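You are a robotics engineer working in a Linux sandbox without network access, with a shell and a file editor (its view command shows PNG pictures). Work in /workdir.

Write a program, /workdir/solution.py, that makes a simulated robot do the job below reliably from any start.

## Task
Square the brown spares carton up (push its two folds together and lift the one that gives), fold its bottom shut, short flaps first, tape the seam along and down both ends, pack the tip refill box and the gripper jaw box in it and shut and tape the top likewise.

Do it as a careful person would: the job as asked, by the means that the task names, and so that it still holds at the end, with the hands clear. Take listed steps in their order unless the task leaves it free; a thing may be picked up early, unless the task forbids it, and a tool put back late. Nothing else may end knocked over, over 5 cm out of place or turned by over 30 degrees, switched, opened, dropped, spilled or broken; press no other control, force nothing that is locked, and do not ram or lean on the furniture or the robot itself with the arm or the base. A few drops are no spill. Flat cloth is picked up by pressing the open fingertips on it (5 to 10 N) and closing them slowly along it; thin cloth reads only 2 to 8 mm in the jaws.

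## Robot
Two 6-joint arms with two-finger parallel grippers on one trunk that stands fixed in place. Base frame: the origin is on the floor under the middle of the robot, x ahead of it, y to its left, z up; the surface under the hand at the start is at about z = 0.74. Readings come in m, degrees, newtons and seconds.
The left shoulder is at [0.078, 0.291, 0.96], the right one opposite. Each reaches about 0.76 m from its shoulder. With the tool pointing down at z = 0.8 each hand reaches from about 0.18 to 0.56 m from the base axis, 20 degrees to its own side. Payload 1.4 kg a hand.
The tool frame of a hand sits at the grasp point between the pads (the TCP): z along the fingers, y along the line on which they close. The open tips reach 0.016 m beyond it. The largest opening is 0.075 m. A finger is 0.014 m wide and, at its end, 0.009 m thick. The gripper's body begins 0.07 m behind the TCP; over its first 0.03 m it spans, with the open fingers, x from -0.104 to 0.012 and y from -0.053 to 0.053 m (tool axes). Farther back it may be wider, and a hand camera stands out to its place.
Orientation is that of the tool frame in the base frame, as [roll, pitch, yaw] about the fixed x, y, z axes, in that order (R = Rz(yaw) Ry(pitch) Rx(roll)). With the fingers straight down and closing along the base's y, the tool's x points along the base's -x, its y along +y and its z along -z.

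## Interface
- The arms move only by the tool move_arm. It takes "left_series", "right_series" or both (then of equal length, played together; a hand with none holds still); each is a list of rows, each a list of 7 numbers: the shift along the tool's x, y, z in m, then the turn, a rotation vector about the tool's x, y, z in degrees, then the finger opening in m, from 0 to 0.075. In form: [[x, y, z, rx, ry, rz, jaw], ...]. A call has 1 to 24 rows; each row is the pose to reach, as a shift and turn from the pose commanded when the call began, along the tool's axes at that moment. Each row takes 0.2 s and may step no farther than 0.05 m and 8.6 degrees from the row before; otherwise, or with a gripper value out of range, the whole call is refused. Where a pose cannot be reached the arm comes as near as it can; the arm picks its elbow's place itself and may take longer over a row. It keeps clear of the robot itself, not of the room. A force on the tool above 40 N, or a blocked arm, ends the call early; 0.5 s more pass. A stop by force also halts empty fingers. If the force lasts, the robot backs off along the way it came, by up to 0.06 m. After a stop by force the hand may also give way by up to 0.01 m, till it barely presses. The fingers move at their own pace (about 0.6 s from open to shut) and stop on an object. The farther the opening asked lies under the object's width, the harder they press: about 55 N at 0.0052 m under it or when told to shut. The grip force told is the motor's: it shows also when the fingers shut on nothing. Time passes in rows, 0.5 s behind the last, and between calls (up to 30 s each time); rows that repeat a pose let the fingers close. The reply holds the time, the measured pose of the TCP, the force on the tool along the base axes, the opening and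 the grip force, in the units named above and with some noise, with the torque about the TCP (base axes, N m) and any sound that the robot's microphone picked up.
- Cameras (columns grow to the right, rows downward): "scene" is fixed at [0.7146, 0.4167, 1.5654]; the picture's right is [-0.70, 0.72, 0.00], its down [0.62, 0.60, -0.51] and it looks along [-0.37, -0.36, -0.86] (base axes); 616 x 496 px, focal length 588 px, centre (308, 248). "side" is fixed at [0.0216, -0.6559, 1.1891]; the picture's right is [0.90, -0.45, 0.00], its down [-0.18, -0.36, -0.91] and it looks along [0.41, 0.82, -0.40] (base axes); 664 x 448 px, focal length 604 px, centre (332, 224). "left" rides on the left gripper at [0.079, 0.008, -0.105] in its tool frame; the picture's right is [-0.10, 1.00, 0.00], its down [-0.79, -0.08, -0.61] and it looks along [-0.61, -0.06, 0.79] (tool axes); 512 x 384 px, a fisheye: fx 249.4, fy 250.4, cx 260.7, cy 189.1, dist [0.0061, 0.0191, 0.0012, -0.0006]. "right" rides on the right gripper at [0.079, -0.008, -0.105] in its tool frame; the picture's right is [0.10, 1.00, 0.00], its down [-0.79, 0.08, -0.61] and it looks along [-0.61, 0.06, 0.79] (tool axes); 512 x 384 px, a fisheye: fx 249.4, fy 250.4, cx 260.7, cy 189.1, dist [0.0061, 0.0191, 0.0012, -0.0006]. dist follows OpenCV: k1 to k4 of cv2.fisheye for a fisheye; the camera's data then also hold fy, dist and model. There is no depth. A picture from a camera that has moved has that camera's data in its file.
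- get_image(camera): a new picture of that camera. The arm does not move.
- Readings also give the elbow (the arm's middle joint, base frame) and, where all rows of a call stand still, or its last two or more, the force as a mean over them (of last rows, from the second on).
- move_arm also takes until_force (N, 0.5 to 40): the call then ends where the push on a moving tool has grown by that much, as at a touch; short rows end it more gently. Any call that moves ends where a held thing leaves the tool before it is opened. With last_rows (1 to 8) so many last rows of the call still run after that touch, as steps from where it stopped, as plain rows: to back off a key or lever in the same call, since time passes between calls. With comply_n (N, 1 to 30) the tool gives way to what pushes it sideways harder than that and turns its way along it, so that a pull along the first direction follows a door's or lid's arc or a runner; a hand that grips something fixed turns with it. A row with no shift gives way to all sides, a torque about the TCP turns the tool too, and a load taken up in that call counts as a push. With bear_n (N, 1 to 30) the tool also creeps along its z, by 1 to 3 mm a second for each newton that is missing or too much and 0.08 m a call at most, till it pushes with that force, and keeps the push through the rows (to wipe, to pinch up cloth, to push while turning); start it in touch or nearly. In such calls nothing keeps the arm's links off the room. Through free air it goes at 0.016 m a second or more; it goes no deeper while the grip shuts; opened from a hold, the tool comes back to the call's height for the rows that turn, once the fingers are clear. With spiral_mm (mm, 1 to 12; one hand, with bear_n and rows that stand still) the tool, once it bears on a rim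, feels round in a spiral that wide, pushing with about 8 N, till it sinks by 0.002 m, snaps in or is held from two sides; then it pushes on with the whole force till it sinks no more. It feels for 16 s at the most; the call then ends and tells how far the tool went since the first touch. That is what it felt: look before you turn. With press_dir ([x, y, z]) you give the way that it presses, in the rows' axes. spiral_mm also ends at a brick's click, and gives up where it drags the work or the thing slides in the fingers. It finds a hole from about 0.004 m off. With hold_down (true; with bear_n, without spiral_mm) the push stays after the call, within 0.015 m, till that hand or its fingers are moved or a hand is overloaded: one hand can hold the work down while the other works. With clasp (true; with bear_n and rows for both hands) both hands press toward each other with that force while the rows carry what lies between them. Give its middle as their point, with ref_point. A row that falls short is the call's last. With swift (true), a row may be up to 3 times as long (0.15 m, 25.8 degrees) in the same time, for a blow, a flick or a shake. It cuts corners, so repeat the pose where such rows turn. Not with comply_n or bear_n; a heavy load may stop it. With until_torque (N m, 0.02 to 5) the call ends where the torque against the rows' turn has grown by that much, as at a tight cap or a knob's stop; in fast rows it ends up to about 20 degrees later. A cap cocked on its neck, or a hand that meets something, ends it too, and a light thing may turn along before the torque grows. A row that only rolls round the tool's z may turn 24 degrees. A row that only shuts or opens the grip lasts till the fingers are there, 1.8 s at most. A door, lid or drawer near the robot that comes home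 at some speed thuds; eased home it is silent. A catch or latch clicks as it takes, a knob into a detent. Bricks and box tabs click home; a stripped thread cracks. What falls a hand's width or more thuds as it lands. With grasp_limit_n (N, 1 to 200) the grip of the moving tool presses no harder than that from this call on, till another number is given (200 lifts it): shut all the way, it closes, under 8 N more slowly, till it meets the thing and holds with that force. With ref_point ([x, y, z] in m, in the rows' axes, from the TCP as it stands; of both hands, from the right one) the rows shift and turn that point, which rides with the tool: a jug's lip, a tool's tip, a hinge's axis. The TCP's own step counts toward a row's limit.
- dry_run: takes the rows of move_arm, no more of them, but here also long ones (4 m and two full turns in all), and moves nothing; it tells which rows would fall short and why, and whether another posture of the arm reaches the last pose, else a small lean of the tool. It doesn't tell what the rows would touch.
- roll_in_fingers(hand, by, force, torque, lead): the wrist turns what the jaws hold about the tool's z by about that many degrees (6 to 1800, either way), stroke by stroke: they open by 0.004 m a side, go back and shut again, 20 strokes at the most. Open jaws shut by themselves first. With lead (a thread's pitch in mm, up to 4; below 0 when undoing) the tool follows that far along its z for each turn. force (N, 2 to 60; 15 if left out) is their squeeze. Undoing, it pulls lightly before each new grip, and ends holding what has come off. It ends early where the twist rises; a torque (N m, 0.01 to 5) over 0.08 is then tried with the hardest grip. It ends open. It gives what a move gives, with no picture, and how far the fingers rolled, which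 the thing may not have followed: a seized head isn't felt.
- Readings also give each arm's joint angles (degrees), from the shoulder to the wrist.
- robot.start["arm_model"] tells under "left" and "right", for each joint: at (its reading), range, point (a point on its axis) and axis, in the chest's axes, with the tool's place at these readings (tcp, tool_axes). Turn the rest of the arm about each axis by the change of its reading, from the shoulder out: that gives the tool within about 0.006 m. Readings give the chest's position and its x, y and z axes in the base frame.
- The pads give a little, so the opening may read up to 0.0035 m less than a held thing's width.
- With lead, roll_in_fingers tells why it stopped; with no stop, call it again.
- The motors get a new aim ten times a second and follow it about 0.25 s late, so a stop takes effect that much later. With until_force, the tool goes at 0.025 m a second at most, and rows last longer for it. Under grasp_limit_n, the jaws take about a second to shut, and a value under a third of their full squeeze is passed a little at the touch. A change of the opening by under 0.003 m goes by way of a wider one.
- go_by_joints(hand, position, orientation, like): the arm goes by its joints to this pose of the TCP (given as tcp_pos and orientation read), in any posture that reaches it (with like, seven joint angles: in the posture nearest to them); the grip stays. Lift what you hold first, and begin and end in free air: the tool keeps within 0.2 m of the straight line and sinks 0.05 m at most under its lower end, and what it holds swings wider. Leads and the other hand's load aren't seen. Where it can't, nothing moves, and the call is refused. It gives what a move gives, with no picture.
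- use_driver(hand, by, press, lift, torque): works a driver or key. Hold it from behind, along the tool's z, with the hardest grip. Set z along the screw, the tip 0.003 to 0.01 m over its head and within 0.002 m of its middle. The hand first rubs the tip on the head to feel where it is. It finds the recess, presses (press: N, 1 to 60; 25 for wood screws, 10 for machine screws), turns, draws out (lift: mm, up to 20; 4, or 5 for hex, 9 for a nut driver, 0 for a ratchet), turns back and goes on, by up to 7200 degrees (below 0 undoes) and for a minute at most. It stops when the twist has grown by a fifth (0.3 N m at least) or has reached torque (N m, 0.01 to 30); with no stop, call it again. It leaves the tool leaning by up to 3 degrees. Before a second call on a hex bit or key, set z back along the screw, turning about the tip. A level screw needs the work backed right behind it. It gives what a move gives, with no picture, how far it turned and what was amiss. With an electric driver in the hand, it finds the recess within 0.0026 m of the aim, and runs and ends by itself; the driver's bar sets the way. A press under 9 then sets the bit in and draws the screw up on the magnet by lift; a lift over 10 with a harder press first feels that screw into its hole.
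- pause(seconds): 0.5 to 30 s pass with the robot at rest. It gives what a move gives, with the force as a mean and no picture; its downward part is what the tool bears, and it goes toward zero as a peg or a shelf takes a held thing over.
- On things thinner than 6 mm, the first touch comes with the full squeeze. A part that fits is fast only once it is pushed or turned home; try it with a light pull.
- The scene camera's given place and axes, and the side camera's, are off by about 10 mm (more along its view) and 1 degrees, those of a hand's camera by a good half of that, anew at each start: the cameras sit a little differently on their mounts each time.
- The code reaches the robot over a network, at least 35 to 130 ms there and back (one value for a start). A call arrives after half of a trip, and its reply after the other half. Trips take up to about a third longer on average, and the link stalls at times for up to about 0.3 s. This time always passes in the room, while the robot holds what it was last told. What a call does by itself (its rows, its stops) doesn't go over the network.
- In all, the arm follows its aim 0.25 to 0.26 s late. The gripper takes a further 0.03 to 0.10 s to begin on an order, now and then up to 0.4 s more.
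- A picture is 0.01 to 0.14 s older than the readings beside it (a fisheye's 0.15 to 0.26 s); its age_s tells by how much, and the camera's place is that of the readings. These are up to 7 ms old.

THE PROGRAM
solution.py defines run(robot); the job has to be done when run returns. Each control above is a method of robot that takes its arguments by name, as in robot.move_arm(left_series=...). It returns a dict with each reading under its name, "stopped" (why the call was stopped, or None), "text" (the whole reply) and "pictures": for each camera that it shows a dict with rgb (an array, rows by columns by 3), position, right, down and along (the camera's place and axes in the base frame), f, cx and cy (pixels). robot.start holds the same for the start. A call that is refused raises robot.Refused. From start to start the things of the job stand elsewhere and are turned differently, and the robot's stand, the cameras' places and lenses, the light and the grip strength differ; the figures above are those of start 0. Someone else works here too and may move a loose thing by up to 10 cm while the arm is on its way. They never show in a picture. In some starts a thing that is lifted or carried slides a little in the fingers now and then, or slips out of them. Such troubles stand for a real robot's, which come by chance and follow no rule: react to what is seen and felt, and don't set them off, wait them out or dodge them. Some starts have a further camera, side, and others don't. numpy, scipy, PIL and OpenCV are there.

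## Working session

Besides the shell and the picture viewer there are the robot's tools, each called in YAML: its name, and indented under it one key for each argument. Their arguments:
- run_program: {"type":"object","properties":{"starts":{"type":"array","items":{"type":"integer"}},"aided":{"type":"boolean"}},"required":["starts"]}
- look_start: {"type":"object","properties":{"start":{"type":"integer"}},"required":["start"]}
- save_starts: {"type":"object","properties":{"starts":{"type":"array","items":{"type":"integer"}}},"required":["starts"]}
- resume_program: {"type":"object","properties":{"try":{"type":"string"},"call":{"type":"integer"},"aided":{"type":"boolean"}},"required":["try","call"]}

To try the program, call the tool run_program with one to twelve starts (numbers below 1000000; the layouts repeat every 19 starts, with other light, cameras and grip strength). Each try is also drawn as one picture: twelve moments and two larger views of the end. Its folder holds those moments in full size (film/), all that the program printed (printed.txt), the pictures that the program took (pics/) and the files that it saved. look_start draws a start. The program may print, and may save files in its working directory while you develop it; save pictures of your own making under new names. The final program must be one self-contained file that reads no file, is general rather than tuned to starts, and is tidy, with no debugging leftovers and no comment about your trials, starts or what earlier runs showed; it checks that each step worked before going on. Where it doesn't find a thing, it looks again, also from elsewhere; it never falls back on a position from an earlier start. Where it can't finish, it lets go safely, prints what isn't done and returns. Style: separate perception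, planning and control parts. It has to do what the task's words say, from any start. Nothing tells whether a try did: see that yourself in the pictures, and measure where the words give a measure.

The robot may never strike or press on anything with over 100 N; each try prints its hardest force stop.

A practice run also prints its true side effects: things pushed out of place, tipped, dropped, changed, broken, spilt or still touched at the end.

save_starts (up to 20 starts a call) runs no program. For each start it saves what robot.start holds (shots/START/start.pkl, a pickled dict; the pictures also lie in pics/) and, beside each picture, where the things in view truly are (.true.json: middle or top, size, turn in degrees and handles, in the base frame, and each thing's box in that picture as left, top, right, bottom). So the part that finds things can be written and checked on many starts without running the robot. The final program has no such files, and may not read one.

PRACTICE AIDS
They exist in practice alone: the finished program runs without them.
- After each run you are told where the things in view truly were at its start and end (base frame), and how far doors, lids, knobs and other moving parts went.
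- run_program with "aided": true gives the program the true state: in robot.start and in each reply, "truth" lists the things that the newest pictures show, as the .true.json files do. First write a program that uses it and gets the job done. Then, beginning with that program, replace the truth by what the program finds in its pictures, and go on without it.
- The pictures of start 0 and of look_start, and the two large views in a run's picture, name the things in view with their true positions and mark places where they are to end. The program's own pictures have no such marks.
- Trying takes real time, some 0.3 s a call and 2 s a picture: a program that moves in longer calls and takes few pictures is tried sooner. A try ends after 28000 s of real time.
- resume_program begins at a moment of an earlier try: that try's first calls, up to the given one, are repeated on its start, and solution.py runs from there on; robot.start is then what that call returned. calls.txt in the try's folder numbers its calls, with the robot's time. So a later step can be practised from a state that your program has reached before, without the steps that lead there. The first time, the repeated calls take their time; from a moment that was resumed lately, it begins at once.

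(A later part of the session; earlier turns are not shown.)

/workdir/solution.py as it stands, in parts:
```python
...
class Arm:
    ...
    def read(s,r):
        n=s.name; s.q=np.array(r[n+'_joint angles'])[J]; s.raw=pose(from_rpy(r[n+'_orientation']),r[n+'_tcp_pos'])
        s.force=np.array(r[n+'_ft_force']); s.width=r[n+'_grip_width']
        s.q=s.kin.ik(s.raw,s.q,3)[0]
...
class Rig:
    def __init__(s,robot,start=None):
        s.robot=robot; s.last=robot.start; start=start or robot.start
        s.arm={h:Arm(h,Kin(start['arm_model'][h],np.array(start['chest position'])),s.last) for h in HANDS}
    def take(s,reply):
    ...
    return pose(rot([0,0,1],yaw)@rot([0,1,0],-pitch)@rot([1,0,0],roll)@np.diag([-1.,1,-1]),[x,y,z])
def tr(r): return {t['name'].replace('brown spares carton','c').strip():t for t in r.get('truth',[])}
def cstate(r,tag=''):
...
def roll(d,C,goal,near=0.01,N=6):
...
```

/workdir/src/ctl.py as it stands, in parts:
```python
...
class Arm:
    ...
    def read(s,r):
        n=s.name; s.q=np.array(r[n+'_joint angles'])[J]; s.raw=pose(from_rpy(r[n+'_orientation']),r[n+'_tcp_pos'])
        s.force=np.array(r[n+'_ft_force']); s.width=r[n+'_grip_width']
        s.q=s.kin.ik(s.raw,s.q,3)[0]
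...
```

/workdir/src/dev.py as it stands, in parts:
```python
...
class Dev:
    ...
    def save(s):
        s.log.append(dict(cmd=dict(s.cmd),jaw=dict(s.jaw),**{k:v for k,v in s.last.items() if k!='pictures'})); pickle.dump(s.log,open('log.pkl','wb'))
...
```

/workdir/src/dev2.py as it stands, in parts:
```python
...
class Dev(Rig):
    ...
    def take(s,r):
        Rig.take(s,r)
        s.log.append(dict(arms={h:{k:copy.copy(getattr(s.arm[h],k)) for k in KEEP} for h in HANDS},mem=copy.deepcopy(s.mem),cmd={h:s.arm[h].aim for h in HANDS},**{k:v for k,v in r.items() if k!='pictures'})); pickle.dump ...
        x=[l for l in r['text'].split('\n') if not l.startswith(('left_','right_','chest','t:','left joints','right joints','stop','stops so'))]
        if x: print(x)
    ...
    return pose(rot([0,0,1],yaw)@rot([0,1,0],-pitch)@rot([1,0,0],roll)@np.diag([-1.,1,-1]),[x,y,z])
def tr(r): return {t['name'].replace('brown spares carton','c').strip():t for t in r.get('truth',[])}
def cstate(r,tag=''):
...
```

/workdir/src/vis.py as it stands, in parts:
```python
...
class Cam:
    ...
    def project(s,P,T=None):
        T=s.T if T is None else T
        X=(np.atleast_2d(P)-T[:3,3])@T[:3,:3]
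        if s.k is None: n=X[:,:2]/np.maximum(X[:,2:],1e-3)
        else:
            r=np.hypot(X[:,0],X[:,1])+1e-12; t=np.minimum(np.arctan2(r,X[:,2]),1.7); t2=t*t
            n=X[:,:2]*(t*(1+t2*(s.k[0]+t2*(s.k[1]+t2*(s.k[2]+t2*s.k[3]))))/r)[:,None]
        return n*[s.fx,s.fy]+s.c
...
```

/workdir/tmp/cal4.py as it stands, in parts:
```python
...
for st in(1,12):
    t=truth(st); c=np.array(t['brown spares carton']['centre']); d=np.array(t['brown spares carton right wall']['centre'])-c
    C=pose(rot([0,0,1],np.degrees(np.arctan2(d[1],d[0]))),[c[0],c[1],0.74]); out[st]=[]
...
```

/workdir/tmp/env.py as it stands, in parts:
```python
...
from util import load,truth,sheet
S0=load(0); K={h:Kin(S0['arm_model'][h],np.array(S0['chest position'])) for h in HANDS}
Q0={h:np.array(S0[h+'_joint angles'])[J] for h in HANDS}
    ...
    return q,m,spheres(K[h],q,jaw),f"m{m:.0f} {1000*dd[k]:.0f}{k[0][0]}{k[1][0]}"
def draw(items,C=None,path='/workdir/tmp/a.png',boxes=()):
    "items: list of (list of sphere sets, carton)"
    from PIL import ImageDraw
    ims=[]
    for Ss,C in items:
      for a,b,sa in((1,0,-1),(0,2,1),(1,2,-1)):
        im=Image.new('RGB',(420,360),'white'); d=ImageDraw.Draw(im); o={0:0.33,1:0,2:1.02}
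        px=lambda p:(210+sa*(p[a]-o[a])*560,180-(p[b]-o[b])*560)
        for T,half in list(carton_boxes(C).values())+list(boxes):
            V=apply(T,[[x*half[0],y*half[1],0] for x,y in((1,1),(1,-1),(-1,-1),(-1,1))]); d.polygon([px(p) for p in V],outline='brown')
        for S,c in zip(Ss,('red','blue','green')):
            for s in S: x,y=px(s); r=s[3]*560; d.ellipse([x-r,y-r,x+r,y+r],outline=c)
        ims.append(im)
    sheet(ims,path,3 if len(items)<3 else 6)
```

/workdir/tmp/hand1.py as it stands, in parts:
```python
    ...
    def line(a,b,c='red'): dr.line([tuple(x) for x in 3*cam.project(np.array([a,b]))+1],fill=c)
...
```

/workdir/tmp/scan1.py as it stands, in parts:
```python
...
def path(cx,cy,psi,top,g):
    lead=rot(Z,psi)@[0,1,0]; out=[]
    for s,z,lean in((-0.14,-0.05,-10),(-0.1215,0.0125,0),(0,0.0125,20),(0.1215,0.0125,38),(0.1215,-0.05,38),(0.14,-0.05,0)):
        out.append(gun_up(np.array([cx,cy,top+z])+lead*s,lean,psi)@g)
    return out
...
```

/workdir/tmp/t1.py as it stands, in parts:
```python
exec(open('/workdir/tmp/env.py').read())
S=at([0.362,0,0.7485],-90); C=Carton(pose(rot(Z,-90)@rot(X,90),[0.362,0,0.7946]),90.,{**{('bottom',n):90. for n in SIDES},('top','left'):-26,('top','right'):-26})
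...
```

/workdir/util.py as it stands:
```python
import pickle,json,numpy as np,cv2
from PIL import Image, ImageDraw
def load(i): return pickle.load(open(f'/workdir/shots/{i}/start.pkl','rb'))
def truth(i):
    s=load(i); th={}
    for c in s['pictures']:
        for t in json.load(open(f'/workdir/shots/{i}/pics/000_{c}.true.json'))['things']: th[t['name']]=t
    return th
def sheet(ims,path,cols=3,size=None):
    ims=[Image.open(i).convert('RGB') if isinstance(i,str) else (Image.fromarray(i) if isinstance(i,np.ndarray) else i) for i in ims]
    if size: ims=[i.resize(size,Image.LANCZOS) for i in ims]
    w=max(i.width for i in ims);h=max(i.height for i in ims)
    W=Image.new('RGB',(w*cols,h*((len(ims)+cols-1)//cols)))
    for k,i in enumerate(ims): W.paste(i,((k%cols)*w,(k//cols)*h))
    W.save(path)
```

```bash
cd /workdir && cat > tmp/col.py <<'E'
exec(open('/workdir/tmp/env.py').read())
np.set_printoptions(precision=2,suppress=True,linewidth=200)
rng=np.random.default_rng(0); out={}
def lc(c): c=np.asarray(c,float)+3; return np.stack([np.log(c[...,0]/c[...,1]),np.log(c[...,2]/c[...,1]),np.log(c.mean(-1))],-1)
for i in range(19):
    s=load(i); t=truth(i); lf=[v for k,v in t.items() if 'leaf' in k or 'guide' in k or 'sheet' in k or 'card' in k]
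    print(i,s['pictures']['scene']['position'],round(s['pictures']['scene']['f']),[ (v['name'],v['centre'],v['size'],v['yaw']) for v in lf][:1] if i<1 else [(v['centre'][:2],v['yaw']) for v in lf])
    for cam in('scene','left','right'):
        c=Cam(s['pictures'][cam]); H,W=c.rgb.shape[:2]
        def col(P):
            p=c.project(P); ok=(p[:,0]>1)&(p[:,0]<W-2)&(p[:,1]>1)&(p[:,1]<H-2); p=p[ok].round().astype(int); return lc(c.rgb[p[:,1],p[:,0]])
        T=col(np.c_[rng.uniform(.22,.55,3000),rng.uniform(-.55,.55,3000),np.full(3000,.74)]); T=T[(abs(T[:,:2]).max(1)<0.3)&(T[:,2]>4.1)]
        w=np.median(T,0); out.setdefault('table',[]).append(w)
        A=lc(c.rgb).reshape(-1,3)-w
        out.setdefault('all',[]).append(A[A[:,2]>-1.2])
print(np.percentile(out['table'],[0,10,50,90,100],axis=0))
A=np.vstack(out['all']); Hh=np.histogram2d(A[:,1],A[:,0],bins=[360,300],range=[[-2,1.6],[-1.6,1.4]])[0]
im=cv2.applyColorMap((np.log1p(Hh)/np.log1p(Hh.max())*255).astype(np.uint8),cv2.COLORMAP_TURBO)[...,::-1]; im=cv2.resize(im,None,fx=2,fy=2,interpolation=cv2.INTER_NEAREST).copy()
for v in np.arange(-2,1.6,0.5):
    y=int((v+2)*200); cv2.line(im,(0,y),(600,y),(255,255,255),1); cv2.putText(im,f'{v}',(2,y+12),0,0.4,(255,255,255)); x=int((v+1.6)*200); cv2.line(im,(x,0),(x,720),(255,255,255),1); cv2.putText(im,f'{v}',(x+2,712),0,0.4,(255,255,255))
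Image.fromarray(im).save('tmp/a.png')
print(sorted({k for i in range(19) for k in truth(i) if 'spares carton' not in k}))
E
python3 tmp/col.py
```

```text
0 [0.71 0.42 1.57] 588 [('leaflet', [0.697, 0.065, 0.873], [0.42, 0.193, 0.265], -77.0)]
1 [0.77 0.65 1.51] 646 []
2 [-0.13  0.43  1.56] 681 []
3 [-0.04 -0.44  1.57] 665 []
4 [-0.22 -0.75  1.79] 681 []
5 [ 0.1  -1.03  1.53] 681 []
6 [-0.3  -0.64  1.82] 681 []
7 [ 0.22 -0.48  1.61] 512 [([0.669, 0.179], -80.0)]
8 [0.55 0.75 1.54] 681 []
9 [0.58 0.81 1.37] 681 []
10 [0.62 0.55 1.47] 555 []
11 [ 0.08 -0.42  1.67] 470 []
12 [-0.27 -1.1   2.02] 681 []
13 [ 0.45 -0.56  1.64] 460 [([0.676, -0.084], -97.0)]
14 [ 0.06 -0.39  1.61] 681 [([0.713, 0.104], -91.0)]
15 [0.55 0.94 1.83] 681 []
16 [0.19 0.77 1.93] 681 []
17 [ 0.74 -0.64  1.46] 604 [([0.665, 0.021], -91.0)]
18 [ 0.49 -0.7   1.52] 557 []
[[-0.1  -0.06  4.41]
 [-0.05 -0.03  4.61]
 [-0.03  0.01  4.77]
 [ 0.02  0.06  4.89]
 [ 0.05  0.08  4.97]]
['blue tape gun', 'clamp plate', 'drive bar', 'gripper jaw box', 'leaflet', 'plate rest', 'plunger', 'plunger block', 'tip refill box']
```

View /workdir/tmp/a.png

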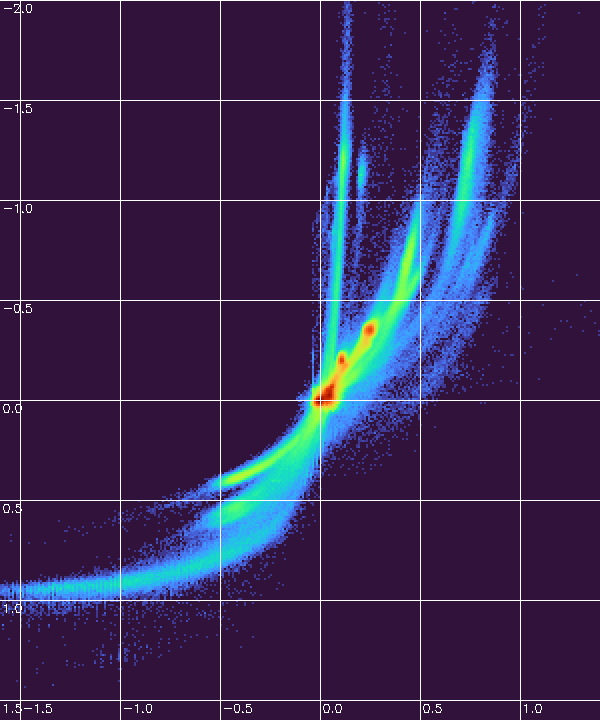

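```bash
mkdir -p /workdir/s && cd /workdir
cat > s/a_geometry.py <<'E'
"""Squares up a flat carton, shuts and tapes its bottom, packs two boxes in it, and shuts and tapes its top.

The file has six parts: geometry, models of the robot and the things, perception, planning, control and
the job that ties them together. Lengths are in metres, angles in degrees and forces in newtons.
"""
import copy
from collections import namedtuple
from functools import lru_cache
from itertools import product

import cv2
import numpy as np
from scipy.optimize import least_squares
from scipy.spatial.transform import Rotation


# ======================================================================================================
# Geometry
# ======================================================================================================

X, Y, Z = np.eye(3)
NONE = np.zeros(3)


def sin(degrees):
    return np.sin(np.radians(degrees))


def cos(degrees):
    return np.cos(np.radians(degrees))


def length(vectors):
    return np.linalg.norm(vectors, axis=-1)


def unit(vectors):
    vectors = np.asarray(vectors, float)
    return vectors / np.maximum(length(vectors), 1e-12)[..., None]


def wrapped(degrees, period=360):
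    return (degrees + period / 2) % period - period / 2


def skew(v):
    return np.array([[0, -v[2], v[1]], [v[2], 0, -v[0]], [-v[1], v[0], 0]])


def rot(axis, degrees):
    K = skew(unit(axis))
    return np.eye(3) + sin(degrees) * K + (1 - cos(degrees)) * K @ K


def rotvec(R):
    return Rotation.from_matrix(R).as_rotvec()


def axes(z, x):
    """The rotation with this z axis and its x axis as near to x as can be."""
    z = unit(z)
    x = unit(x - z * np.dot(x, z))
    return np.column_stack([x, skew(z) @ x, z])


def pose(R=np.eye(3), p=NONE):
    T = np.eye(4)
    T[:3, :3], T[:3, 3] = R, p
    return T


def level(p, yaw):
    return pose(rot(Z, yaw), p)


def inv(T):
    return pose(T[:3, :3].T, -T[:3, :3].T @ T[:3, 3])


def apply(T, points):
    return np.asarray(points) @ T[:3, :3].T + T[:3, 3]


def shifted(T, by):
    return pose(T[:3, :3], T[:3, 3] + by)


def yaw_of(T):
    return np.degrees(np.arctan2(T[1, 0], T[0, 0]))


def twist(step):
    """The pose that a shift and a rotation vector in degrees stand for."""
    return pose(rot(step[3:], length(step[3:])), step[:3])


def untwist(T):
    return np.r_[T[:3, 3], np.degrees(rotvec(T[:3, :3]))]


def between(A, B, share):
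    return A @ twist(share * untwist(inv(A) @ B))


def apart(A, B):
    """The distance and the angle between two poses."""
    step = untwist(inv(A) @ B)
    return length(step[:3]), length(step[3:])
E
cat > s/b_models.py <<'E'


# ======================================================================================================
# Models
# ======================================================================================================

TABLE = 0.74
HANDS = ('left', 'right')
SIDE = {'left': 1, 'right': -1}
OTHER = {'left': 'right', 'right': 'left'}
JOINTS = [0, 1, 3, 4, 5, 6]                 # the third of the seven readings is no joint
JAW_OPEN = 0.075
FINGER_END = 0.016                          # how far the fingers reach beyond the TCP
FINGER_THICK = 0.009

PALM_SPHERES = np.array(
    [(x, y, -0.07, 0.011) for x in np.linspace(-0.085, 0.002, 5) for y in np.linspace(-0.043, 0.043, 5)]
    + [(-0.044, 0, z, 0.031) for z in (-0.105, -0.13, -0.155, -0.18)]
    + [(-0.083, 0, -0.09, 0.016), (0.05, 0, -0.115, 0.008), (0.03, 0, -0.117, 0.008), (0.01, 0, -0.12, 0.008),
       (0.083, 0, -0.11, 0.021)])
FINGER_SPHERES = np.array([(x, 0, z, 0.005) for x, z in (
    (0.002, 0.011), (-0.002, 0.011), (0.003, -0.005), (0.004, -0.02), (0.005, -0.035), (0.006, -0.05),
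    (-0.013, -0.002), (-0.027, -0.016), (-0.043, -0.03), (-0.062, -0.043), (-0.085, -0.053),
    (-0.02, -0.035), (-0.04, -0.05))])


def placed_spheres(T, spheres):
    return np.c_[apply(T, spheres[:, :3]), spheres[:, 3]]


class Kinematics:
    """One arm's chain of six joints, in the base frame."""

    def __init__(self, model, chest):
        self.at = np.array(model['at'])[JOINTS]
        self.low, self.high = np.array(model['range'])[JOINTS].T
        self.points = np.array(model['point'])[JOINTS] + chest
        self.axes = unit(np.array(model['axis'])[JOINTS])
        self.skews = np.array([skew(axis) for axis in self.axes])
        tool_axes = np.array(model['tool_axes'])
        self.tool = pose(axes(tool_axes[2], tool_axes[0]), np.array(model['tcp']) + chest)

    def chain(self, q):
        """The tool's pose, and a point on the axis of each joint with that axis."""
        turn = (q - self.at)[:, None, None]
        turns = np.eye(3) + sin(turn) * self.skews + (1 - cos(turn)) * self.skews @ self.skews
        R, p, points, directions = np.eye(3), NONE, [], []
        for point, axis, r in zip(self.points, self.axes, turns):
            points.append(R @ point + p)
            directions.append(R @ axis)
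            R = R @ r
            p = points[-1] - R @ point
        return pose(R, p) @ self.tool, np.array(points), np.array(directions)

    def forward(self, q):
        return self.chain(q)[0]

    def jacobian(self, q):
        T, points, directions = self.chain(q)
        return T, np.vstack([np.cross(directions, T[:3, 3] - points).T, directions.T])

    def inverse(self, goal, q, steps=60):
        """The joint angles near q that come nearest to a pose, and by how much they miss it."""
        q = np.array(q, float)
        for _ in range(steps):
            T, J = self.jacobian(q)
            error = np.r_[goal[:3, 3] - T[:3, 3], 0.2 * rotvec(goal[:3, :3] @ T[:3, :3].T)]
            if length(error) < 1e-4:
                break
            J[3:] *= 0.2
            step = np.degrees(np.linalg.solve(J.T @ J + 1e-4 * np.eye(6), J.T @ error))
            q, before = np.clip(q + step * min(1, 20 / abs(step).max()), self.low, self.high), q
            if abs(q - before).max() < 1e-3:
                break
        return q, length(error)

    def ease(self, q, miss=0.0):
        """How many degrees a posture is from the joints' limits and from a stretched elbow."""
        return min((q - self.low).min(), (self.high - q).min(), q[2] - 20) - 1000 * miss

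    def solve(self, goal, q):
        """As inverse, but from other postures too where the one near q falls short."""
        tries = []
        for seed in [q] + [[20, 10, 110, 30, 90, roll] for roll in (0, 80, -80)]:
            tries.append(self.inverse(goal, seed, 30))
            if tries[-1][1] < 1e-3:
                break
        return min(tries, key=lambda tried: tried[1])

    def spheres(self, q, jaw):
        """Spheres that fill the fingers, the palm, the wrist, the forearm and, last, the upper arm."""
        T, P, A = self.chain(q)
        out = np.array([0, jaw / 2 + 0.005, 0, 0])
        hand = np.vstack([FINGER_SPHERES + out, FINGER_SPHERES - out, PALM_SPHERES])
        links = [(*(P[4] + A[4] * t), r) for t, r in ((0, 0.032), (0.03, 0.032), (-0.07, 0.022))]
        links += [(*(P[3] + A[3] * t), 0.034) for t in (-0.01, 0.01)]
        links += [(*((P[3] + P[4] - A[4] * 0.04) / 2), 0.033)]
        links += [(*(P[3] + (P[2] - P[3]) * t), 0.036) for t in np.linspace(0.15, 1, 7)]
        links += [(*(P[1] + (P[2] - P[1]) * t), 0.042) for t in np.linspace(0.9, 0, UPPER_ARM)]
        return np.vstack([placed_spheres(T, hand), links])


UPPER_ARM = 6                               # how many spheres stand for the upper arm


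class Solid:
    """A convex prism of one colour: a counterclockwise polygon in x and y, drawn out along z."""

    def __init__(self, outline, half_height, colour):
        outline = np.array(outline, float)
        n = len(outline)
        sides = unit(np.roll(outline, -1, axis=0) - outline)
        self.colour = colour
        self.corners = np.vstack([np.c_[outline, np.full(n, z)] for z in (-half_height, half_height)])
        self.normals = np.vstack([np.c_[sides[:, 1], -sides[:, 0], np.zeros(n)], -Z, Z])
        self.offsets = (self.corners @ self.normals.T).max(axis=0)
        marks = []
        for i in range(n):
            j = (i + 1) % n
            for a, b, faces in ((i, j, (i, n)), (i + n, j + n, (i, n + 1)), (j, j + n, (i, j))):
                edge = self.corners[b] - self.corners[a]
                count = int(round(length(edge) / 0.008))
                marks += [(self.corners[a] + edge * (k + 0.5) / count, unit(edge), faces) for k in range(count)]
        self.marks, self.mark_directions, self.mark_faces = map(np.array, zip(*marks))

    def entry(self, T, origin, rays):
        """How far each ray goes before it meets this solid at pose T."""
        normals = self.normals @ T[:3, :3].T
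        room = self.offsets - normals @ (origin - T[:3, 3])
        rate = rays @ normals.T + 1e-12
        enter = np.where(rate < 0, room / rate, 0).max(axis=1)
        leave = np.where(rate > 0, room / rate, np.inf).min(axis=1)
        return np.where(enter < leave, enter, np.inf)


@lru_cache(maxsize=None)
def block(x, y, z, colour=None):
    return Solid([(x / 2, y / 2), (-x / 2, y / 2), (-x / 2, -y / 2), (x / 2, -y / 2)], z / 2, colour)


def disc(radius, height, colour=None):
    return Solid([(radius * cos(a), radius * sin(a)) for a in range(0, 360, 15)], height / 2, colour)


ROBOT_STAND = [(block(0.326, 0.88, 0.116), pose(p=[0, 0, 0.8])), (block(0.06, 0.06, 0.8), pose(p=[-0.035, 0, 1.2])),
               (block(0.09, 0.09, 0.08), pose(p=[0.06, 0.3, 0.89])),
               (block(0.09, 0.09, 0.08), pose(p=[0.06, -0.3, 0.89]))]
TABLE_TOP = (block(0.9, 2.0, 0.2), pose(p=[0.6, 0, TABLE - 0.1]))
POSE_FREEDOMS = ('x', 'y', 'z', 'roll', 'pitch', 'yaw')


class Thing:
    """Something made of solids, with a pose T and the angles of its hinges."""
    period = 360                            # the turn about the vertical after which it looks the same

    def __init__(self, name, parts, T=np.eye(4)):
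        self.name, self.T, self.angles, self.resting = name, T, {}, True
        self._parts = parts

    def parts(self):
        return self._parts

    def solids(self):
        return [(solid, self.T @ T) for solid, T in self.parts()]

    def corners(self):
        return np.vstack([apply(T, solid.corners) for solid, T in self.solids()])

    def at(self, T=None, resting=None, angles=()):
        """A copy at another pose or with other angles; one that rests is set down on the table."""
        other = copy.copy(self)
        other.T = self.T if T is None else T
        other.resting = self.resting if resting is None else resting
        other.angles = {**self.angles, **dict(angles)}
        if other.resting:
            other.T = shifted(other.T, Z * (TABLE - other.corners()[:, 2].min()))
        return other

    def nudged(self, steps):
        """A copy that is shifted and turned along the base's axes, and bent, by the named steps."""
        step = twist(np.array([steps.get(name, 0.0) for name in POSE_FREEDOMS]))
        angles = {name: angle + steps[name] for name, angle in self.angles.items() if name in steps}
        return self.at(pose(step[:3, :3] @ self.T[:3, :3], self.T[:3, 3] + step[:3, 3]), angles=angles)


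LONG, WIDE, BOARD, FLAP, SLOT = 0.21, 0.14, 0.0039, 0.0712, 0.003
WALLS = ('front', 'right', 'back', 'left')
HINGE = {'front': 0.0507, 'back': 0.0507, 'left': 0.0468, 'right': 0.0468}
ENDS = {'bottom': -1, 'top': 1}


class Carton(Thing):
    """Axes: x along the long walls to the right wall, y to the top end, z from the front to the back wall.

    The angle 'wall' lies between the front and the left wall. A flap's angle is 0 in line with its wall
    and 90 when shut.
    """

    def __init__(self):
        super().__init__('carton', None, level(NONE, -90))
        self.angles = {'wall': 2.0, **{flap: 0.0 for flap in product(ENDS, WALLS)}}

    def parts(self):
        across = X * cos(self.angles['wall']) + Z * sin(self.angles['wall'])
        walls = {'front': (-across * WIDE / 2, X, -Z, LONG), 'back': (across * WIDE / 2, X, Z, LONG),
                 'left': (-X * LONG / 2, across, -skew(Y) @ across, WIDE),
                 'right': (X * LONG / 2, across, skew(Y) @ across, WIDE)}
        parts = []
        for name, (middle, along, out, width) in walls.items():
            parts.append((block(width, 2 * HINGE[name], BOARD, 'card'),
                          pose(axes(out, along), middle + out * BOARD / 2)))
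            for end, sign in ENDS.items():
                fold = self.angles[end, name]
                reach = sign * Y * cos(fold) - out * sin(fold)
                face = out * cos(fold) + sign * Y * sin(fold)
                centre = middle + sign * Y * HINGE[name] + reach * FLAP / 2 + face * BOARD / 2
                parts.append((block(width - 2 * SLOT, FLAP, BOARD, 'card'), pose(axes(face, along), centre)))
        return parts


class Box(Thing):
    period = 180

    def __init__(self, name, size, colour):
        super().__init__(name, [(block(*size, colour), np.eye(4))])
        self.size = np.array(size)


ROLLER = 0.0125                             # radius of the tape gun's roller
HANDLE_FOOT, HANDLE_WAY = np.array([0.007, 0.167, -0.003]), unit([-0.113, 0.994, 0])


def tape_gun():
    """Axes: the origin in the roller, x to the side where the tape trails, y to the handle, z along the roller."""
    return Thing('tape gun', [
        (disc(0.054, 0.05, 'tape'), pose(p=[0.044, 0.113, 0])),
        (block(0.13, 0.021, 0.032, 'blue'), pose(axes(Z, HANDLE_WAY), HANDLE_FOOT + 0.064 * HANDLE_WAY)),
        (block(0.044, 0.09, 0.058), pose(p=[0.008, 0.03, 0]))])


def leaflet():
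    """Axes: x along its foot, y to its back."""
    sheet = Solid([(-0.0965, 0), (0.0965, 0), (0.085, 0.265)], 0.21, 'paper')
    return Thing('leaflet', [(sheet, pose(axes(X, Y)))])
E
cat > s/c_perception.py <<'E'


# ======================================================================================================
# Perception
# ======================================================================================================

# Hue and saturation are the angle and the length of (log R/G, log G/B) against the table's grey.
Colour = namedtuple('Colour', 'hue saturation warmth')
COLOURS = {'card': Colour((38, 72), (0.31, 1.1), 1), 'tape': Colour((42, 72), (0.62, 1.3), 1),
           'paper': Colour((40, 85), (0.15, 0.31), 1), 'yellow': Colour((75, 100), (0.45, 9), 1),
           'blue': Colour((-175, -105), (0.28, 9), -1)}
ON_TABLE = {'x': 0.03, 'y': 0.03, 'yaw': 15}
VEIL_STEP = 4                               # pixels between the rays that trace what hides a thing


def sample(image, pixels):
    """The image's values at a table of pixel positions."""
    return cv2.remap(image, pixels.astype(np.float32), None, cv2.INTER_LINEAR, borderMode=cv2.BORDER_REPLICATE)


def nearest_solid(solids, origin, rays):
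    return np.min([np.full(len(rays), np.inf)] + [solid.entry(T, origin, rays) for solid, T in solids], axis=0)


def nearest_sphere(spheres, origin, rays):
    centres = spheres[:, :3] - origin
    along = rays @ centres.T
    chord = spheres[:, 3] ** 2 - (centres ** 2).sum(axis=1) + along ** 2
    return np.where((chord > 0) & (along > 0), along - np.sqrt(abs(chord)), np.inf).min(axis=1)


def camera_pose(data):
    return pose(axes(data['along'], np.array(data['right'])), data['position'])


class Picture:
    """A picture with its lens, the camera's pose, how well that is known, and where the robot hides the room."""

    def __init__(self, data, T, slack, robot, gains=None):
        self.T, self.slack = T, np.repeat(slack, 3)
        self.focal = np.array([data['f'], data.get('fy', data['f'])])
        self.centre = np.array([data['cx'], data['cy']])
        self.fisheye = np.r_[data['dist'][::-1], 1] if 'dist' in data else None
        rgb = cv2.GaussianBlur(data['rgb'].astype(np.float32), (0, 0), 0.7) + 3
        self.size = np.array(rgb.shape[1::-1])
        self.grid = np.stack(np.meshgrid(*(np.arange(0, n + VEIL_STEP, VEIL_STEP) for n in self.size)), axis=-1)
        self.veil = self._trace(robot)
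        self.gains = self._table_gains(rgb) if gains is None else gains
        red, green, blue = cv2.split(rgb * self.gains)
        self.warmth, self.lit = red - blue, np.maximum(red, blue) > 28
        self.saturation, hue = cv2.cartToPolar(np.log(red / green), np.log(green / blue), angleInDegrees=True)
        self.hue, self._masks = wrapped(hue), {}

    def _trace(self, robot):
        rays, origin = self.rays(self.grid.reshape(-1, 2)), self.T[:3, 3]
        robot = robot[length(robot[:, :3] - origin) > robot[:, 3] + 0.028] + [0, 0, 0, 0.007]
        depth = np.minimum(nearest_sphere(robot, origin, rays), nearest_solid(ROBOT_STAND, origin, rays))
        return cv2.erode(np.minimum(depth, 9).reshape(self.grid.shape[:2]), np.ones((3, 3)))

    def _table_gains(self, rgb):
        points = np.array(list(product(np.arange(0.22, 0.56, 0.01), np.arange(-0.5, 0.5, 0.01), [TABLE])))
        colours = sample(rgb, self.project(points)[None])[0][self.sees(points)]
        tints = np.log(colours / colours[:, 1:2])
        grey = tints[(abs(tints).max(axis=1) < 0.2) & (colours[:, 1] > 50)]
        return np.exp(-np.median(grey, axis=0)) if len(grey) > 50 else np.ones(3, np.float32)

    def project(self, points):
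        local = (points - self.T[:3, 3]) @ self.T[:3, :3]
        if self.fisheye is None:
            return local[:, :2] / np.maximum(local[:, 2:], 1e-3) * self.focal + self.centre
        angle = np.minimum(np.arctan2(length(local[:, :2]), local[:, 2]), 1.7)
        radius = angle * np.polyval(self.fisheye, angle ** 2)
        return unit(local[:, :2]) * radius[:, None] * self.focal + self.centre

    def rays(self, pixels):
        flat = (pixels - self.centre) / self.focal
        if self.fisheye is None:
            return unit(np.c_[flat, np.ones(len(flat))]) @ self.T[:3, :3].T
        angle = radius = length(flat)
        for _ in range(8):
            angle = radius / np.polyval(self.fisheye, angle ** 2)
        return np.c_[unit(flat) * np.sin(angle)[:, None], np.cos(angle)] @ self.T[:3, :3].T

    def sees(self, points, veil=None):
        """Which points lie in the picture and before the veil."""
        pixels = self.project(points)
        inside = ((pixels > 4) & (pixels < self.size - 5)).all(axis=1)
        column, row = np.where(inside, np.round(pixels.T / VEIL_STEP), 0).astype(int)
        return inside & ((self.veil if veil is None else veil)[row, column] > length(points - self.T[:3, 3]))

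    def mask(self, colour):
        if colour not in self._masks:
            hue, saturation, _ = COLOURS[colour]
            self._masks[colour] = np.float32(self.lit & (self.hue > hue[0]) & (self.hue < hue[1])
                                             & (self.saturation > saturation[0]) & (self.saturation < saturation[1]))
        return self._masks[colour]

    def evidence(self, colour):
        """An image that is 1 on patches of a colour, with the labels on them, and -1 on bare grey."""
        patches = cv2.morphologyEx(self.mask(colour).astype(np.uint8), cv2.MORPH_OPEN, np.ones((2, 2)))
        if colour == 'paper':
            patches = cv2.morphologyEx(patches, cv2.MORPH_OPEN, np.ones((4, 4)))
        elif colour != 'card':
            joined = cv2.dilate(patches, np.ones((5, 5)))
            for outline in cv2.findContours(joined, cv2.RETR_EXTERNAL, cv2.CHAIN_APPROX_SIMPLE)[0]:
                cv2.fillConvexPoly(joined, cv2.convexHull(outline), 1)
            patches = cv2.erode(joined, np.ones((5, 5)))
        return np.float32(np.where(patches, 1, np.where(self.saturation < 0.13, -1, -0.2)))


def marks_of(thing):
    """The points along all edges of a thing."""
    return np.vstack([apply(T, solid.marks) for solid, T in thing.solids()])


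def outline(picture, thing, others):
    """The marks of a thing that the picture should show against a background of another colour.

    Gives their numbers, the directions that lead out of the thing at them, and their colours.
    """
    origin, solids = picture.T[:3, 3], thing.solids()
    numbers, points, outward, colours, first = [], [], [], [], 0
    for solid, T in solids:
        facing = solid.normals @ apply(inv(T), origin) > solid.offsets
        rim = np.flatnonzero(facing[solid.mark_faces].sum(axis=1) == (1 if solid.colour else -1))
        points.append(apply(T, solid.marks[rim]))
        out = unit(np.cross(points[-1] - origin, solid.mark_directions[rim] @ T[:3, :3].T))
        bulge = solid.normals[solid.mark_faces[rim]].sum(axis=1) @ T[:3, :3].T
        outward.append(out * np.sign((out * bulge).sum(axis=1))[:, None])
        numbers.append(first + rim)
        colours += [solid.colour] * len(rim)
        first += len(solid.marks)
    numbers, points, outward = map(np.concatenate, (numbers, points, outward))
    distance = length(points - origin)
    pixel = outward * (distance / picture.focal[0])[:, None]
    around = [solid for other in others for solid in other.solids()]
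    free = picture.sees(points)
    for pixels_out, obstacles in ((0.2, solids), (4, solids + around)):
        rays = unit(points + pixels_out * pixel - origin)
        free &= nearest_solid(obstacles, origin, rays) == np.inf
    free &= nearest_solid(around, origin, unit(points - 3 * pixel - origin)) > distance
    return numbers[free], outward[free], np.array(colours)[free]


def find_edges(picture, points, outward, colours, window):
    """Looks across an outline for where its colour ends.

    Gives how many pixels farther out that is (nan if it isn't found), and the pixels that a point's shift
    along each axis is worth.
    """
    pixels = picture.project(points)
    slopes = np.stack([picture.project(points + 1e-5 * axis) - pixels for axis in (X, Y, Z)], axis=2) / 1e-5
    along = np.einsum('nij,nj->ni', slopes, np.cross(outward, points - picture.T[:3, 3]))
    across = unit(np.c_[-along[:, 1], along[:, 0]])
    worth = np.einsum('ni,nij->nj', across, slopes)
    sign = np.sign((worth * outward).sum(axis=1))[:, None]
    steps = np.arange(-window - 3.5, window + 3.6, 0.5)
    lines = pixels[:, None] + (sign * across)[:, None] * steps[None, :, None]
    fall, own = np.zeros(lines.shape[:2]), np.zeros(lines.shape[:2], bool)
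    for colour in set(colours):
        rows = colours == colour
        warmth = sample(picture.warmth, lines[rows]) * COLOURS[colour].warmth
        fall[rows] = np.roll(warmth, 2, axis=1) - np.roll(warmth, -2, axis=1)
        own[rows] = sample(picture.mask(colour), lines[rows]) > 0.5
    peak = (fall >= np.roll(fall, 1, axis=1)) & (fall > np.roll(fall, -1, axis=1)) & (fall > 7)
    peak &= (np.roll(own, 2, axis=1) | np.roll(own, 5, axis=1)) & ~np.roll(own, -6, axis=1)
    peak &= (abs(steps) <= window) & ((lines > 3) & (lines < picture.size - 4)).all(axis=2)
    best = np.where(peak, fall / (1 + (2 * steps / window) ** 2), 0).argmax(axis=1).clip(1, len(steps) - 2)
    rows = np.arange(len(points))
    before, at, after = (fall[rows, best + k] for k in (-1, 0, 1))
    fine = 0.25 * (before - after) / np.minimum(before - 2 * at + after, -1e-6)
    return np.where(peak[rows, best], steps[best] + fine, np.nan), sign * worth


Fit = namedtuple('Fit', 'things found expected information')


def fit(pictures, things, freedoms, others=(), reach=0.025):
    """Lays the outlines of things on their edges in the pictures.

    freedoms gives for each thing the names of what may change, with how far each is thought to be off.
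    The pose of each camera gives way too, as far as its slack allows, and is left where it fits.
    """
    spreads = np.concatenate([list(free.values()) for free in freedoms] + [p.slack for p in pictures])
    starts = np.cumsum([0] + [len(free) for free in freedoms] + [6] * len(pictures))
    guesses, cameras, state = things, [p.T for p in pictures], np.zeros(len(spreads))
    for span in (reach, reach, reach / 2, reach / 4, 0, 0):
        rows, misses, owners, scales = [], [], [], []
        expected = np.zeros(len(things))
        for i, (thing, free) in enumerate(zip(things, freedoms)):
            marks = marks_of(thing)
            motions = [(marks_of(thing.nudged({name: 1e-3 * far})) - marks) / 1e-3 for name, far in free.items()]
            for j, picture in enumerate(pictures, len(things)):
                numbers, outward, colours = outline(picture, thing, [*others, *things[:i], *things[i + 1:]])
                if len(numbers) < 4:
                    continue
                levers = marks[numbers] - picture.T[:3, 3]
                window = int(np.clip(span * picture.focal[0] / np.median(length(levers)), 3, 45))
                miss, worth = find_edges(picture, marks[numbers], outward, colours, window)
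                row = np.zeros((len(numbers), len(state)))
                for k, motion in enumerate(motions):
                    row[:, starts[i] + k] = (worth * motion[numbers]).sum(axis=1)
                R = picture.T[:3, :3]
                row[:, starts[j]:starts[j + 1]] = -np.c_[worth @ R, np.radians(np.cross(levers, worth) @ R)] * picture.slack
                seen = np.isfinite(miss)
                expected[i] += len(miss)
                rows.append(row[seen])
                misses.append(miss[seen])
                owners.append(np.full(seen.sum(), i))
                scales.append(np.full(seen.sum(), max(0.7, window / 5)))
        if not rows:
            return Fit(guesses, expected, expected, np.zeros((len(state),) * 2))
        rows, misses, owners, scales = map(np.concatenate, (rows, misses, owners, scales))
        step = np.zeros(len(state))
        for relax in (4, 2, 1, 1, 1):
            weights = 1 / ((relax * scales) ** 2 + (misses - rows @ step) ** 2)
            information = rows.T @ (weights[:, None] * rows)
            step = np.linalg.solve(information + np.eye(len(state)), rows.T @ (weights * misses) - state)
        state = state + step
        changes = np.split(state * spreads, starts[1:-1])
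        things = [guess.nudged(dict(zip(free, change))) for guess, free, change in zip(guesses, freedoms, changes)]
        for picture, T, change in zip(pictures, cameras, changes[len(things):]):
            picture.T = T @ twist(change)
    found = np.bincount(owners[abs(misses - rows @ step) < 1.5], minlength=len(things))
    return Fit(things, found, expected, information / np.outer(spreads, spreads))


def search(pictures, thing, others, region, yaws, count=3):
    """Tries a resting thing at all places of a region, turned by each yaw; gives where it covers its colours best."""
    cell, border = 0.005, 64
    xs, ys = (np.arange(low - border * cell, high + border * cell, cell) for low, high in region)
    floor = np.stack(np.meshgrid(xs, ys, indexing='ij'), axis=-1).reshape(-1, 2)
    points, colours = [], []
    for solid, T in thing.solids():
        if solid.colour:
            middle = solid.corners.mean(axis=0)
            for share, every in ((0.92, 3), (0.55, 6)):
                points.append(apply(T, middle + share * (solid.marks[::every] - middle)))
                colours += [solid.colour] * len(points[-1])
    points = np.vstack(points) - thing.T[:3, 3] * [1, 1, 0]
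    storey = 0.01 if np.ptp(points[:, 2]) < 0.08 else 0.025
    layers = list(zip(colours, TABLE + storey * np.round((points[:, 2] - TABLE) / storey)))
    maps = {layer: np.zeros((len(xs), len(ys)), np.float32) for layer in layers}
    around = [solid for other in others for solid in other.solids()]
    for picture in pictures:
        hidden = nearest_solid(around, picture.T[:3, 3], picture.rays(picture.grid.reshape(-1, 2)))
        veil = np.minimum(picture.veil, hidden.reshape(picture.veil.shape))
        evidence = {colour: np.where(cv2.resize(hidden.reshape(veil.shape), picture.size) < 9, 0, 1).astype(np.float32)
                    * picture.evidence(colour) for colour in set(colours)}
        for (colour, height), layer in maps.items():
            spots = np.c_[floor, np.full(len(floor), height)]
            values = sample(evidence[colour], picture.project(spots).reshape(*layer.shape, 2))
            layer += values * picture.sees(spots, veil).reshape(layer.shape)
    scores = np.zeros((len(yaws), len(xs) - 2 * border, len(ys) - 2 * border), np.float32)
    for score, yaw in zip(scores, yaws):
        for layer, (i, j) in zip(layers, border + np.round((points @ rot(Z, yaw).T)[:, :2] / cell).astype(int)):
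            score += maps[layer][i:i + score.shape[0], j:j + score.shape[1]]
    places = []
    while len(places) < count and scores.max() > 0.15 * len(points):
        k, i, j = np.unravel_index(scores.argmax(), scores.shape)
        places.append(thing.at(pose(rot(Z, yaws[k]) @ thing.T[:3, :3], [xs[i + border], ys[j + border], 0])))
        scores[abs(wrapped(yaws - yaws[k], thing.period)) < 20, max(i - 5, 0):i + 6, max(j - 5, 0):j + 6] = 0
    return places
E
mkdir -p t; cat > t/env.py <<'E'
import sys,glob,pickle,time,json,os; sys.path.insert(0,'/workdir')
for f in sorted(glob.glob('/workdir/s/[a-z]_*.py')): exec(compile(open(f).read(),f,'exec'))
from util import load,truth,sheet
from PIL import Image
np.set_printoptions(precision=1,suppress=True,linewidth=190)
S0=load(0); K={h:Kinematics(S0['arm_model'][h],np.array(S0['chest position'])) for h in HANDS}
def robot_spheres(r): return np.vstack([K[h].spheres(np.array(r[h+'_joint angles'])[JOINTS],r[h+'_grip_width']) for h in HANDS])
def overlay(p,rgb,things,scale=1,all=False):
    im=cv2.resize(rgb,None,fx=scale,fy=scale,interpolation=cv2.INTER_CUBIC)
    for t in things:
        n,o,c=outline(p,t,[x for x in things if x is not t]); M=marks_of(t)
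        if all:
            for q in p.project(M): cv2.circle(im,tuple(np.round((q+.5)*scale-.5).astype(int)),0,(0,255,255),-1)
        if len(n)<1: continue
        m,_=find_edges(p,M[n],o,c,3)
        for q,k in zip(p.project(M[n]),m): cv2.circle(im,tuple(np.round((q+.5)*scale-.5).astype(int)),1,(0,255,0) if abs(k)<1.5 else (255,0,0),-1)
    return im
def true_things(t):
    out={}
    if 'brown spares carton' in t:
        c=t['brown spares carton']; yaw=c['yaw']; yaw=wrapped(yaw+90,180)-90
        if 'brown spares carton right wall' in t: d=np.subtract(t['brown spares carton right wall']['centre'],c['centre']); yaw=np.degrees(np.arctan2(d[1],d[0]))
        out['carton']=Carton().at(level(c['centre'],yaw)@pose(p=[0.07,0,0]))
    for n,s,c in(('tip refill box',(0.135,0.052,0.042),'yellow'),('gripper jaw box',(0.125,0.05,0.036),'blue')):
        if n in t: out[n]=Box(n,s,c).at(level(t[n]['centre'],t[n]['yaw']))
    if 'blue tape gun' in t: g=t['blue tape gun']; out['tape gun']=tape_gun().at(level(g['centre'],g['yaw']+82)@pose(p=[-0.031,-0.147,0]))
    if 'leaflet' in t: out['leaflet']=leaflet().at(level(t['leaflet']['centre'],t['leaflet']['yaw']))
    return out
E
cat > t/p1.py <<'E'
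exec(open('/workdir/t/env.py').read())
ims=[]
for i in (0,7,13,17):
    s=load(i); T=true_things(truth(i)); d=s['pictures']['scene']; p=Picture(d,camera_pose(d),(0.012,1.2),robot_spheres(s))
    t0=time.time(); th=[v for k,v in T.items() if k!='leaflet']; f=fit([p],th,[{}]*len(th),[T['leaflet']]); print(i,f.found,f.expected,time.time()-t0,untwist(inv(camera_pose(d))@p.T)*[1e3,1e3,1e3,1,1,1])
    ims.append(overlay(p,d['rgb'],list(T.values()),1,True))
sheet(ims,'tmp/a.png',2)
E
python3 t/p1.py
```

```text
0 [124  37  37  46] [135.  56.  52.  50.] 0.20972776412963867 [-12.2  -0.2  -2.3  -0.3   0.6  -0.4]
7 [152  52  16   0] [152.  56.  17.   0.] 0.19069361686706543 [-1.   4.  -6.8  0.4  0.9 -1.1]
13 [146  12  52   0] [146.  36.  52.   0.] 0.18652057647705078 [ -5.4 -10.6  -1.4   1.2   0.9  -0.1]
17 [122  35  32  45] [147.  56.  45.  78.] 0.19697833061218262 [  2.1 -12.6  -9.6  -0.6  -0.4   1.4]
```

View /workdir/tmp/a.png

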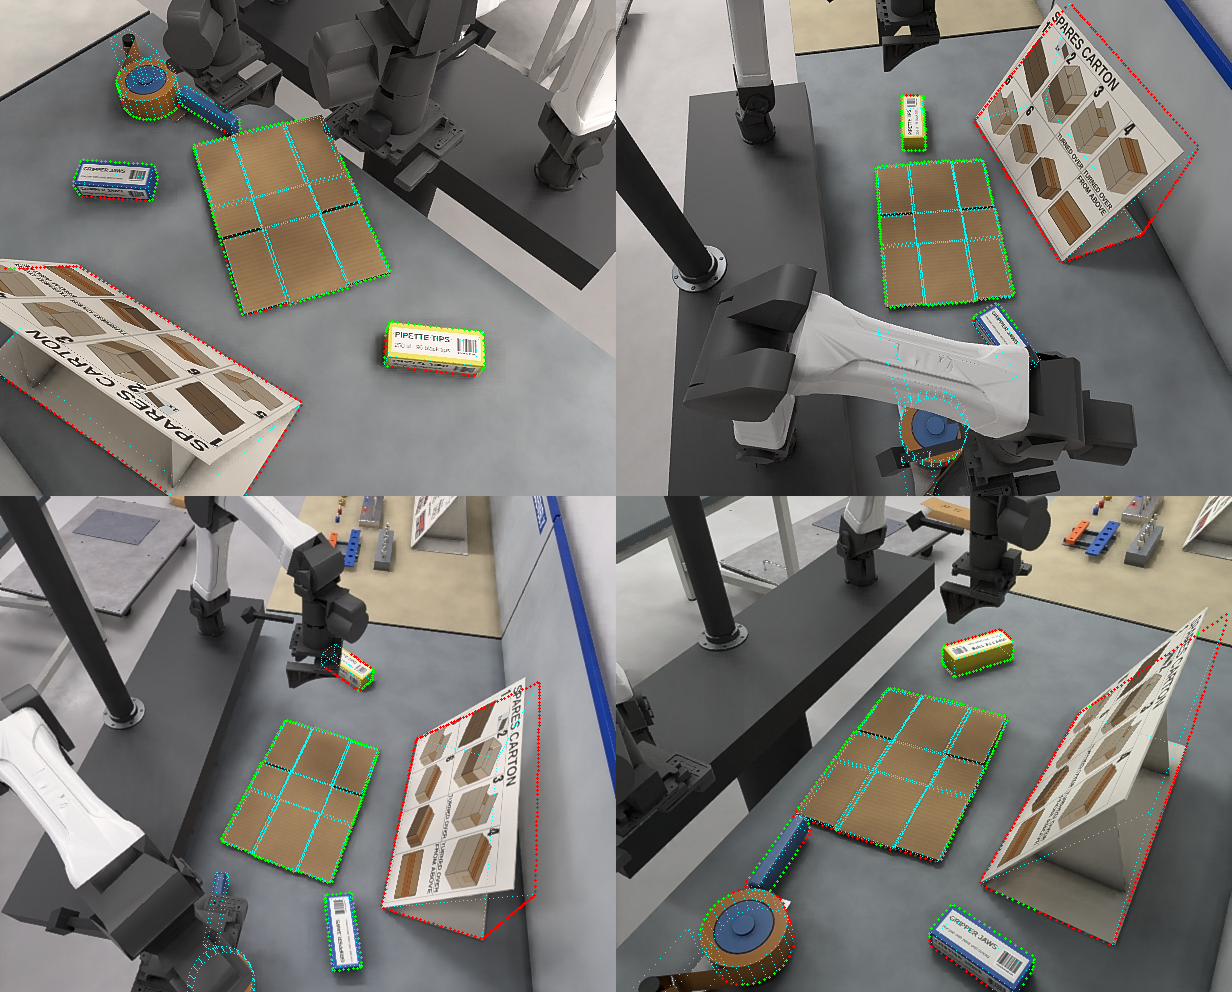

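```bash
cd /workdir && cat >> s/c_perception.py <<'E'


Sighting = namedtuple('Sighting', 'camera q T information')
JOINT_SCATTER = np.array([0.15, 0.2, 0.2, 0.4, 0.4, 0.5])
SCENE_SLACK = (0.012, 1.1)


def sight(picture, carton, others, camera, q=None):
    """Where a camera stands relative to the carton, going by its picture alone; None if that shows too little."""
    result = fit([picture], [carton], [{}], others, reach=0.04)
    if result.found[0] < max(40, 0.7 * result.expected[0]):
        return None
    return Sighting(camera, q, inv(carton.T) @ picture.T, result.information)


def calibrate(kinematics, mounts, sightings, carton):
    """Finds the errors of the joint readings and the cameras' mounts from sightings of the carton.

    Gives the offsets of each arm's joints, the true mount of each camera, and the carton where it truly lies.
    """
    spreads = np.r_[0.05, 0.05, 5, np.repeat(SCENE_SLACK, 3), np.tile([1.5] * 6 + [0.006] * 3 + [0.5] * 3, 2)]
    weights = []
    for seen in sightings:
        scatter = np.linalg.inv(seen.information + np.diag(np.repeat([0.1, 20.0], 3) ** -2))
        if seen.camera in HANDS:
            T = kinematics[seen.camera].forward(seen.q) @ mounts[seen.camera]
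            effects = np.array([untwist(inv(T) @ kinematics[seen.camera].forward(seen.q + step) @ mounts[seen.camera])
                                for step in np.diag(JOINT_SCATTER)])
            scatter += effects.T @ effects + np.diag(np.repeat([0.0007, 0.1], 3) ** 2)
        weights.append(np.linalg.cholesky(np.linalg.inv(scatter)).T)

    def unpack(state):
        place, scene, left, left_mount, right, right_mount = np.split(state * spreads, [3, 9, 15, 21, 27])
        errors = {'scene': scene, 'left': left_mount, 'right': right_mount}
        return ({'left': left, 'right': right}, {camera: T @ twist(errors[camera]) for camera, T in mounts.items()},
                pose(rot(Z, place[2]) @ carton.T[:3, :3], carton.T[:3, 3] + [*place[:2], 0]))

    def misses(state):
        offsets, cameras, place = unpack(state)
        out = [state]
        for seen, weight in zip(sightings, weights):
            T = cameras[seen.camera]
            if seen.camera in HANDS:
                T = kinematics[seen.camera].forward(seen.q + offsets[seen.camera]) @ T
            miss = weight @ untwist(inv(place @ seen.T) @ T)
            out.append(miss / (1 + miss @ miss / 25) ** 0.25)
        return np.concatenate(out)

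    offsets, cameras, place = unpack(least_squares(misses, np.zeros(len(spreads)), ftol=1e-4).x)
    return offsets, cameras, carton.at(place)
E
cat > t/cal.py <<'E'
exec(open('/workdir/t/env.py').read())
BACKLASH=np.array([0.15,0,0,0.5,0.35,0.65])
def data(st):
    out=[]
    for f in sorted(glob.glob(f'/workdir/runs/017_start{st}/[0-9]*.pkl')):
        D=pickle.load(open(f,'rb')); h=f.split('_')[-1][:-4]
        if h=='side': continue
        q=None;mount=camera_pose(D['pic'])
        if h in HANDS:
            raw=pose(Rotation.from_euler('xyz',D['last'][h+'_orientation'],degrees=True).as_matrix(),D['last'][h+'_tcp_pos'])
            q=K[h].inverse(raw,np.array(D['last'][h+'_joint angles'])[JOINTS],3)[0]-BACKLASH*D['arms'][h]['way']; mount=inv(raw)@mount
        out.append((h,q,mount,D))
    return out
if __name__=='__main__':
  for st in(1,12):
    TT=true_things(truth(st)); C=TT['carton']; D=data(st); mounts={h:m for h,q,m,_ in D}; C0=C.nudged({'x':0.012,'y':-0.008,'yaw':1}); S=[]; t0=time.time()
    for h,q,m,d in D:
        p=Picture(d['pic'],camera_pose(d['pic']),(0.015,2.5),robot_spheres(d['last'])); S.append(sight(p,C0,[v for k,v in TT.items() if k!='carton'],h,q))
    print(st,sum(s is not None for s in S),len(S),time.time()-t0); S=[s for s in S if s]
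    off,cams,c=calibrate(K,mounts,S,C0); print(off,untwist(inv(C.T)@c.T)*[1e3,1e3,1e3,1,1,1],*[untwist(inv(mounts[k])@cams[k])*[1e3,1e3,1e3,1,1,1] for k in cams],time.time()-t0)
    pickle.dump((off,cams),open(f'/workdir/tmp/calib{st}.pkl','wb'))
    rng=np.random.default_rng(0)
    for n in(5,8,12):
        E=[]
        for k in range(4):
            sub=[s for s in S if s.camera=='scene']
            for h in HANDS: L=[s for s in S if s.camera==h]; sub+=[L[i] for i in rng.choice(len(L),n,replace=False)]
            o2,c2,cc=calibrate(K,mounts,sub,C0)
            E.append([np.sqrt(np.mean([(K[h].forward(s.q+o2[h])[:3,3]-K[h].forward(s.q+off[h])[:3,3]-(cc.T-c.T)[:3,3])**2 for s in S if s.camera==h],0))*1e3 for h in HANDS])
        print(n,np.array(E).reshape(4,6).ravel())
E
python3 t/cal.py
```

```text
1 58 58 11.675909042358398
{'left': array([ 2. , -0.3,  0.4, -1. ,  2.4, -1.7]), 'right': array([-0.5,  0.8, -0.5,  2.3,  2.8, -0.3])} [ 8.2  1.4  0.   0.   0.  -1.2] [-0.6  6.8 -7.7 -0.7  0.1  0.3] [1.1 0.7 8.6 0.2 0.7 0.5] 15.159268856048584
5 [1.3 2.3 8.  2.6 2.7 1.3 1.  1.  2.6 0.6 1.2 3.1 0.6 0.4 2.4 0.8 0.8 2.5 0.7 1.5 0.5 0.7 1.  1.2]
8 [0.7 1.3 1.8 0.5 1.5 1.4 1.1 1.8 1.  1.  0.8 1.7 2.4 2.  0.7 0.6 0.4 0.9 0.7 0.8 0.5 0.3 0.1 1.1]
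12 [0.8 0.4 0.9 0.3 0.4 0.4 0.7 0.9 1.1 1.1 0.4 1.5 0.5 0.7 0.7 0.5 0.3 0.6 0.5 0.4 1.6 0.5 0.5 0.6]
12 73 73 24.915045976638794
{'left': array([-0.1,  0.1,  0.2,  0.5,  1.5, -1.3]), 'right': array([ 1.1,  0.7, -0.2, -0.5,  2.1, -2.2])} [-4.  -0.2  0.   0.   0.   0.4] [-3.5 -1.  -2.   0.   0.   0.3] [ 4.5 -0.3 -1.3 -0.7  0.1 -0.3] [-5.8  4.1 -6.7 -0.3 -0.7 -0.1] 31.012858867645264
5 [0.5 1.  1.9 1.4 2.1 4.3 0.7 0.6 2.3 0.5 1.2 3.5 0.5 1.6 2.6 1.1 0.4 1.3 1.9 0.6 0.6 1.2 0.9 0.9]
8 [0.4 1.7 2.2 0.3 0.2 1.5 1.3 1.8 0.6 0.7 0.6 1.1 0.4 0.5 0.4 1.3 0.5 0.8 0.5 0.4 1.3 1.2 0.9 0.6]
12 [0.6 0.4 1.1 1.7 0.8 1.8 0.7 0.3 0.9 0.3 1.3 1.5 0.3 0.7 0.4 1.6 0.7 1.  0.5 1.1 2.7 0.6 0.6 0.6]
```

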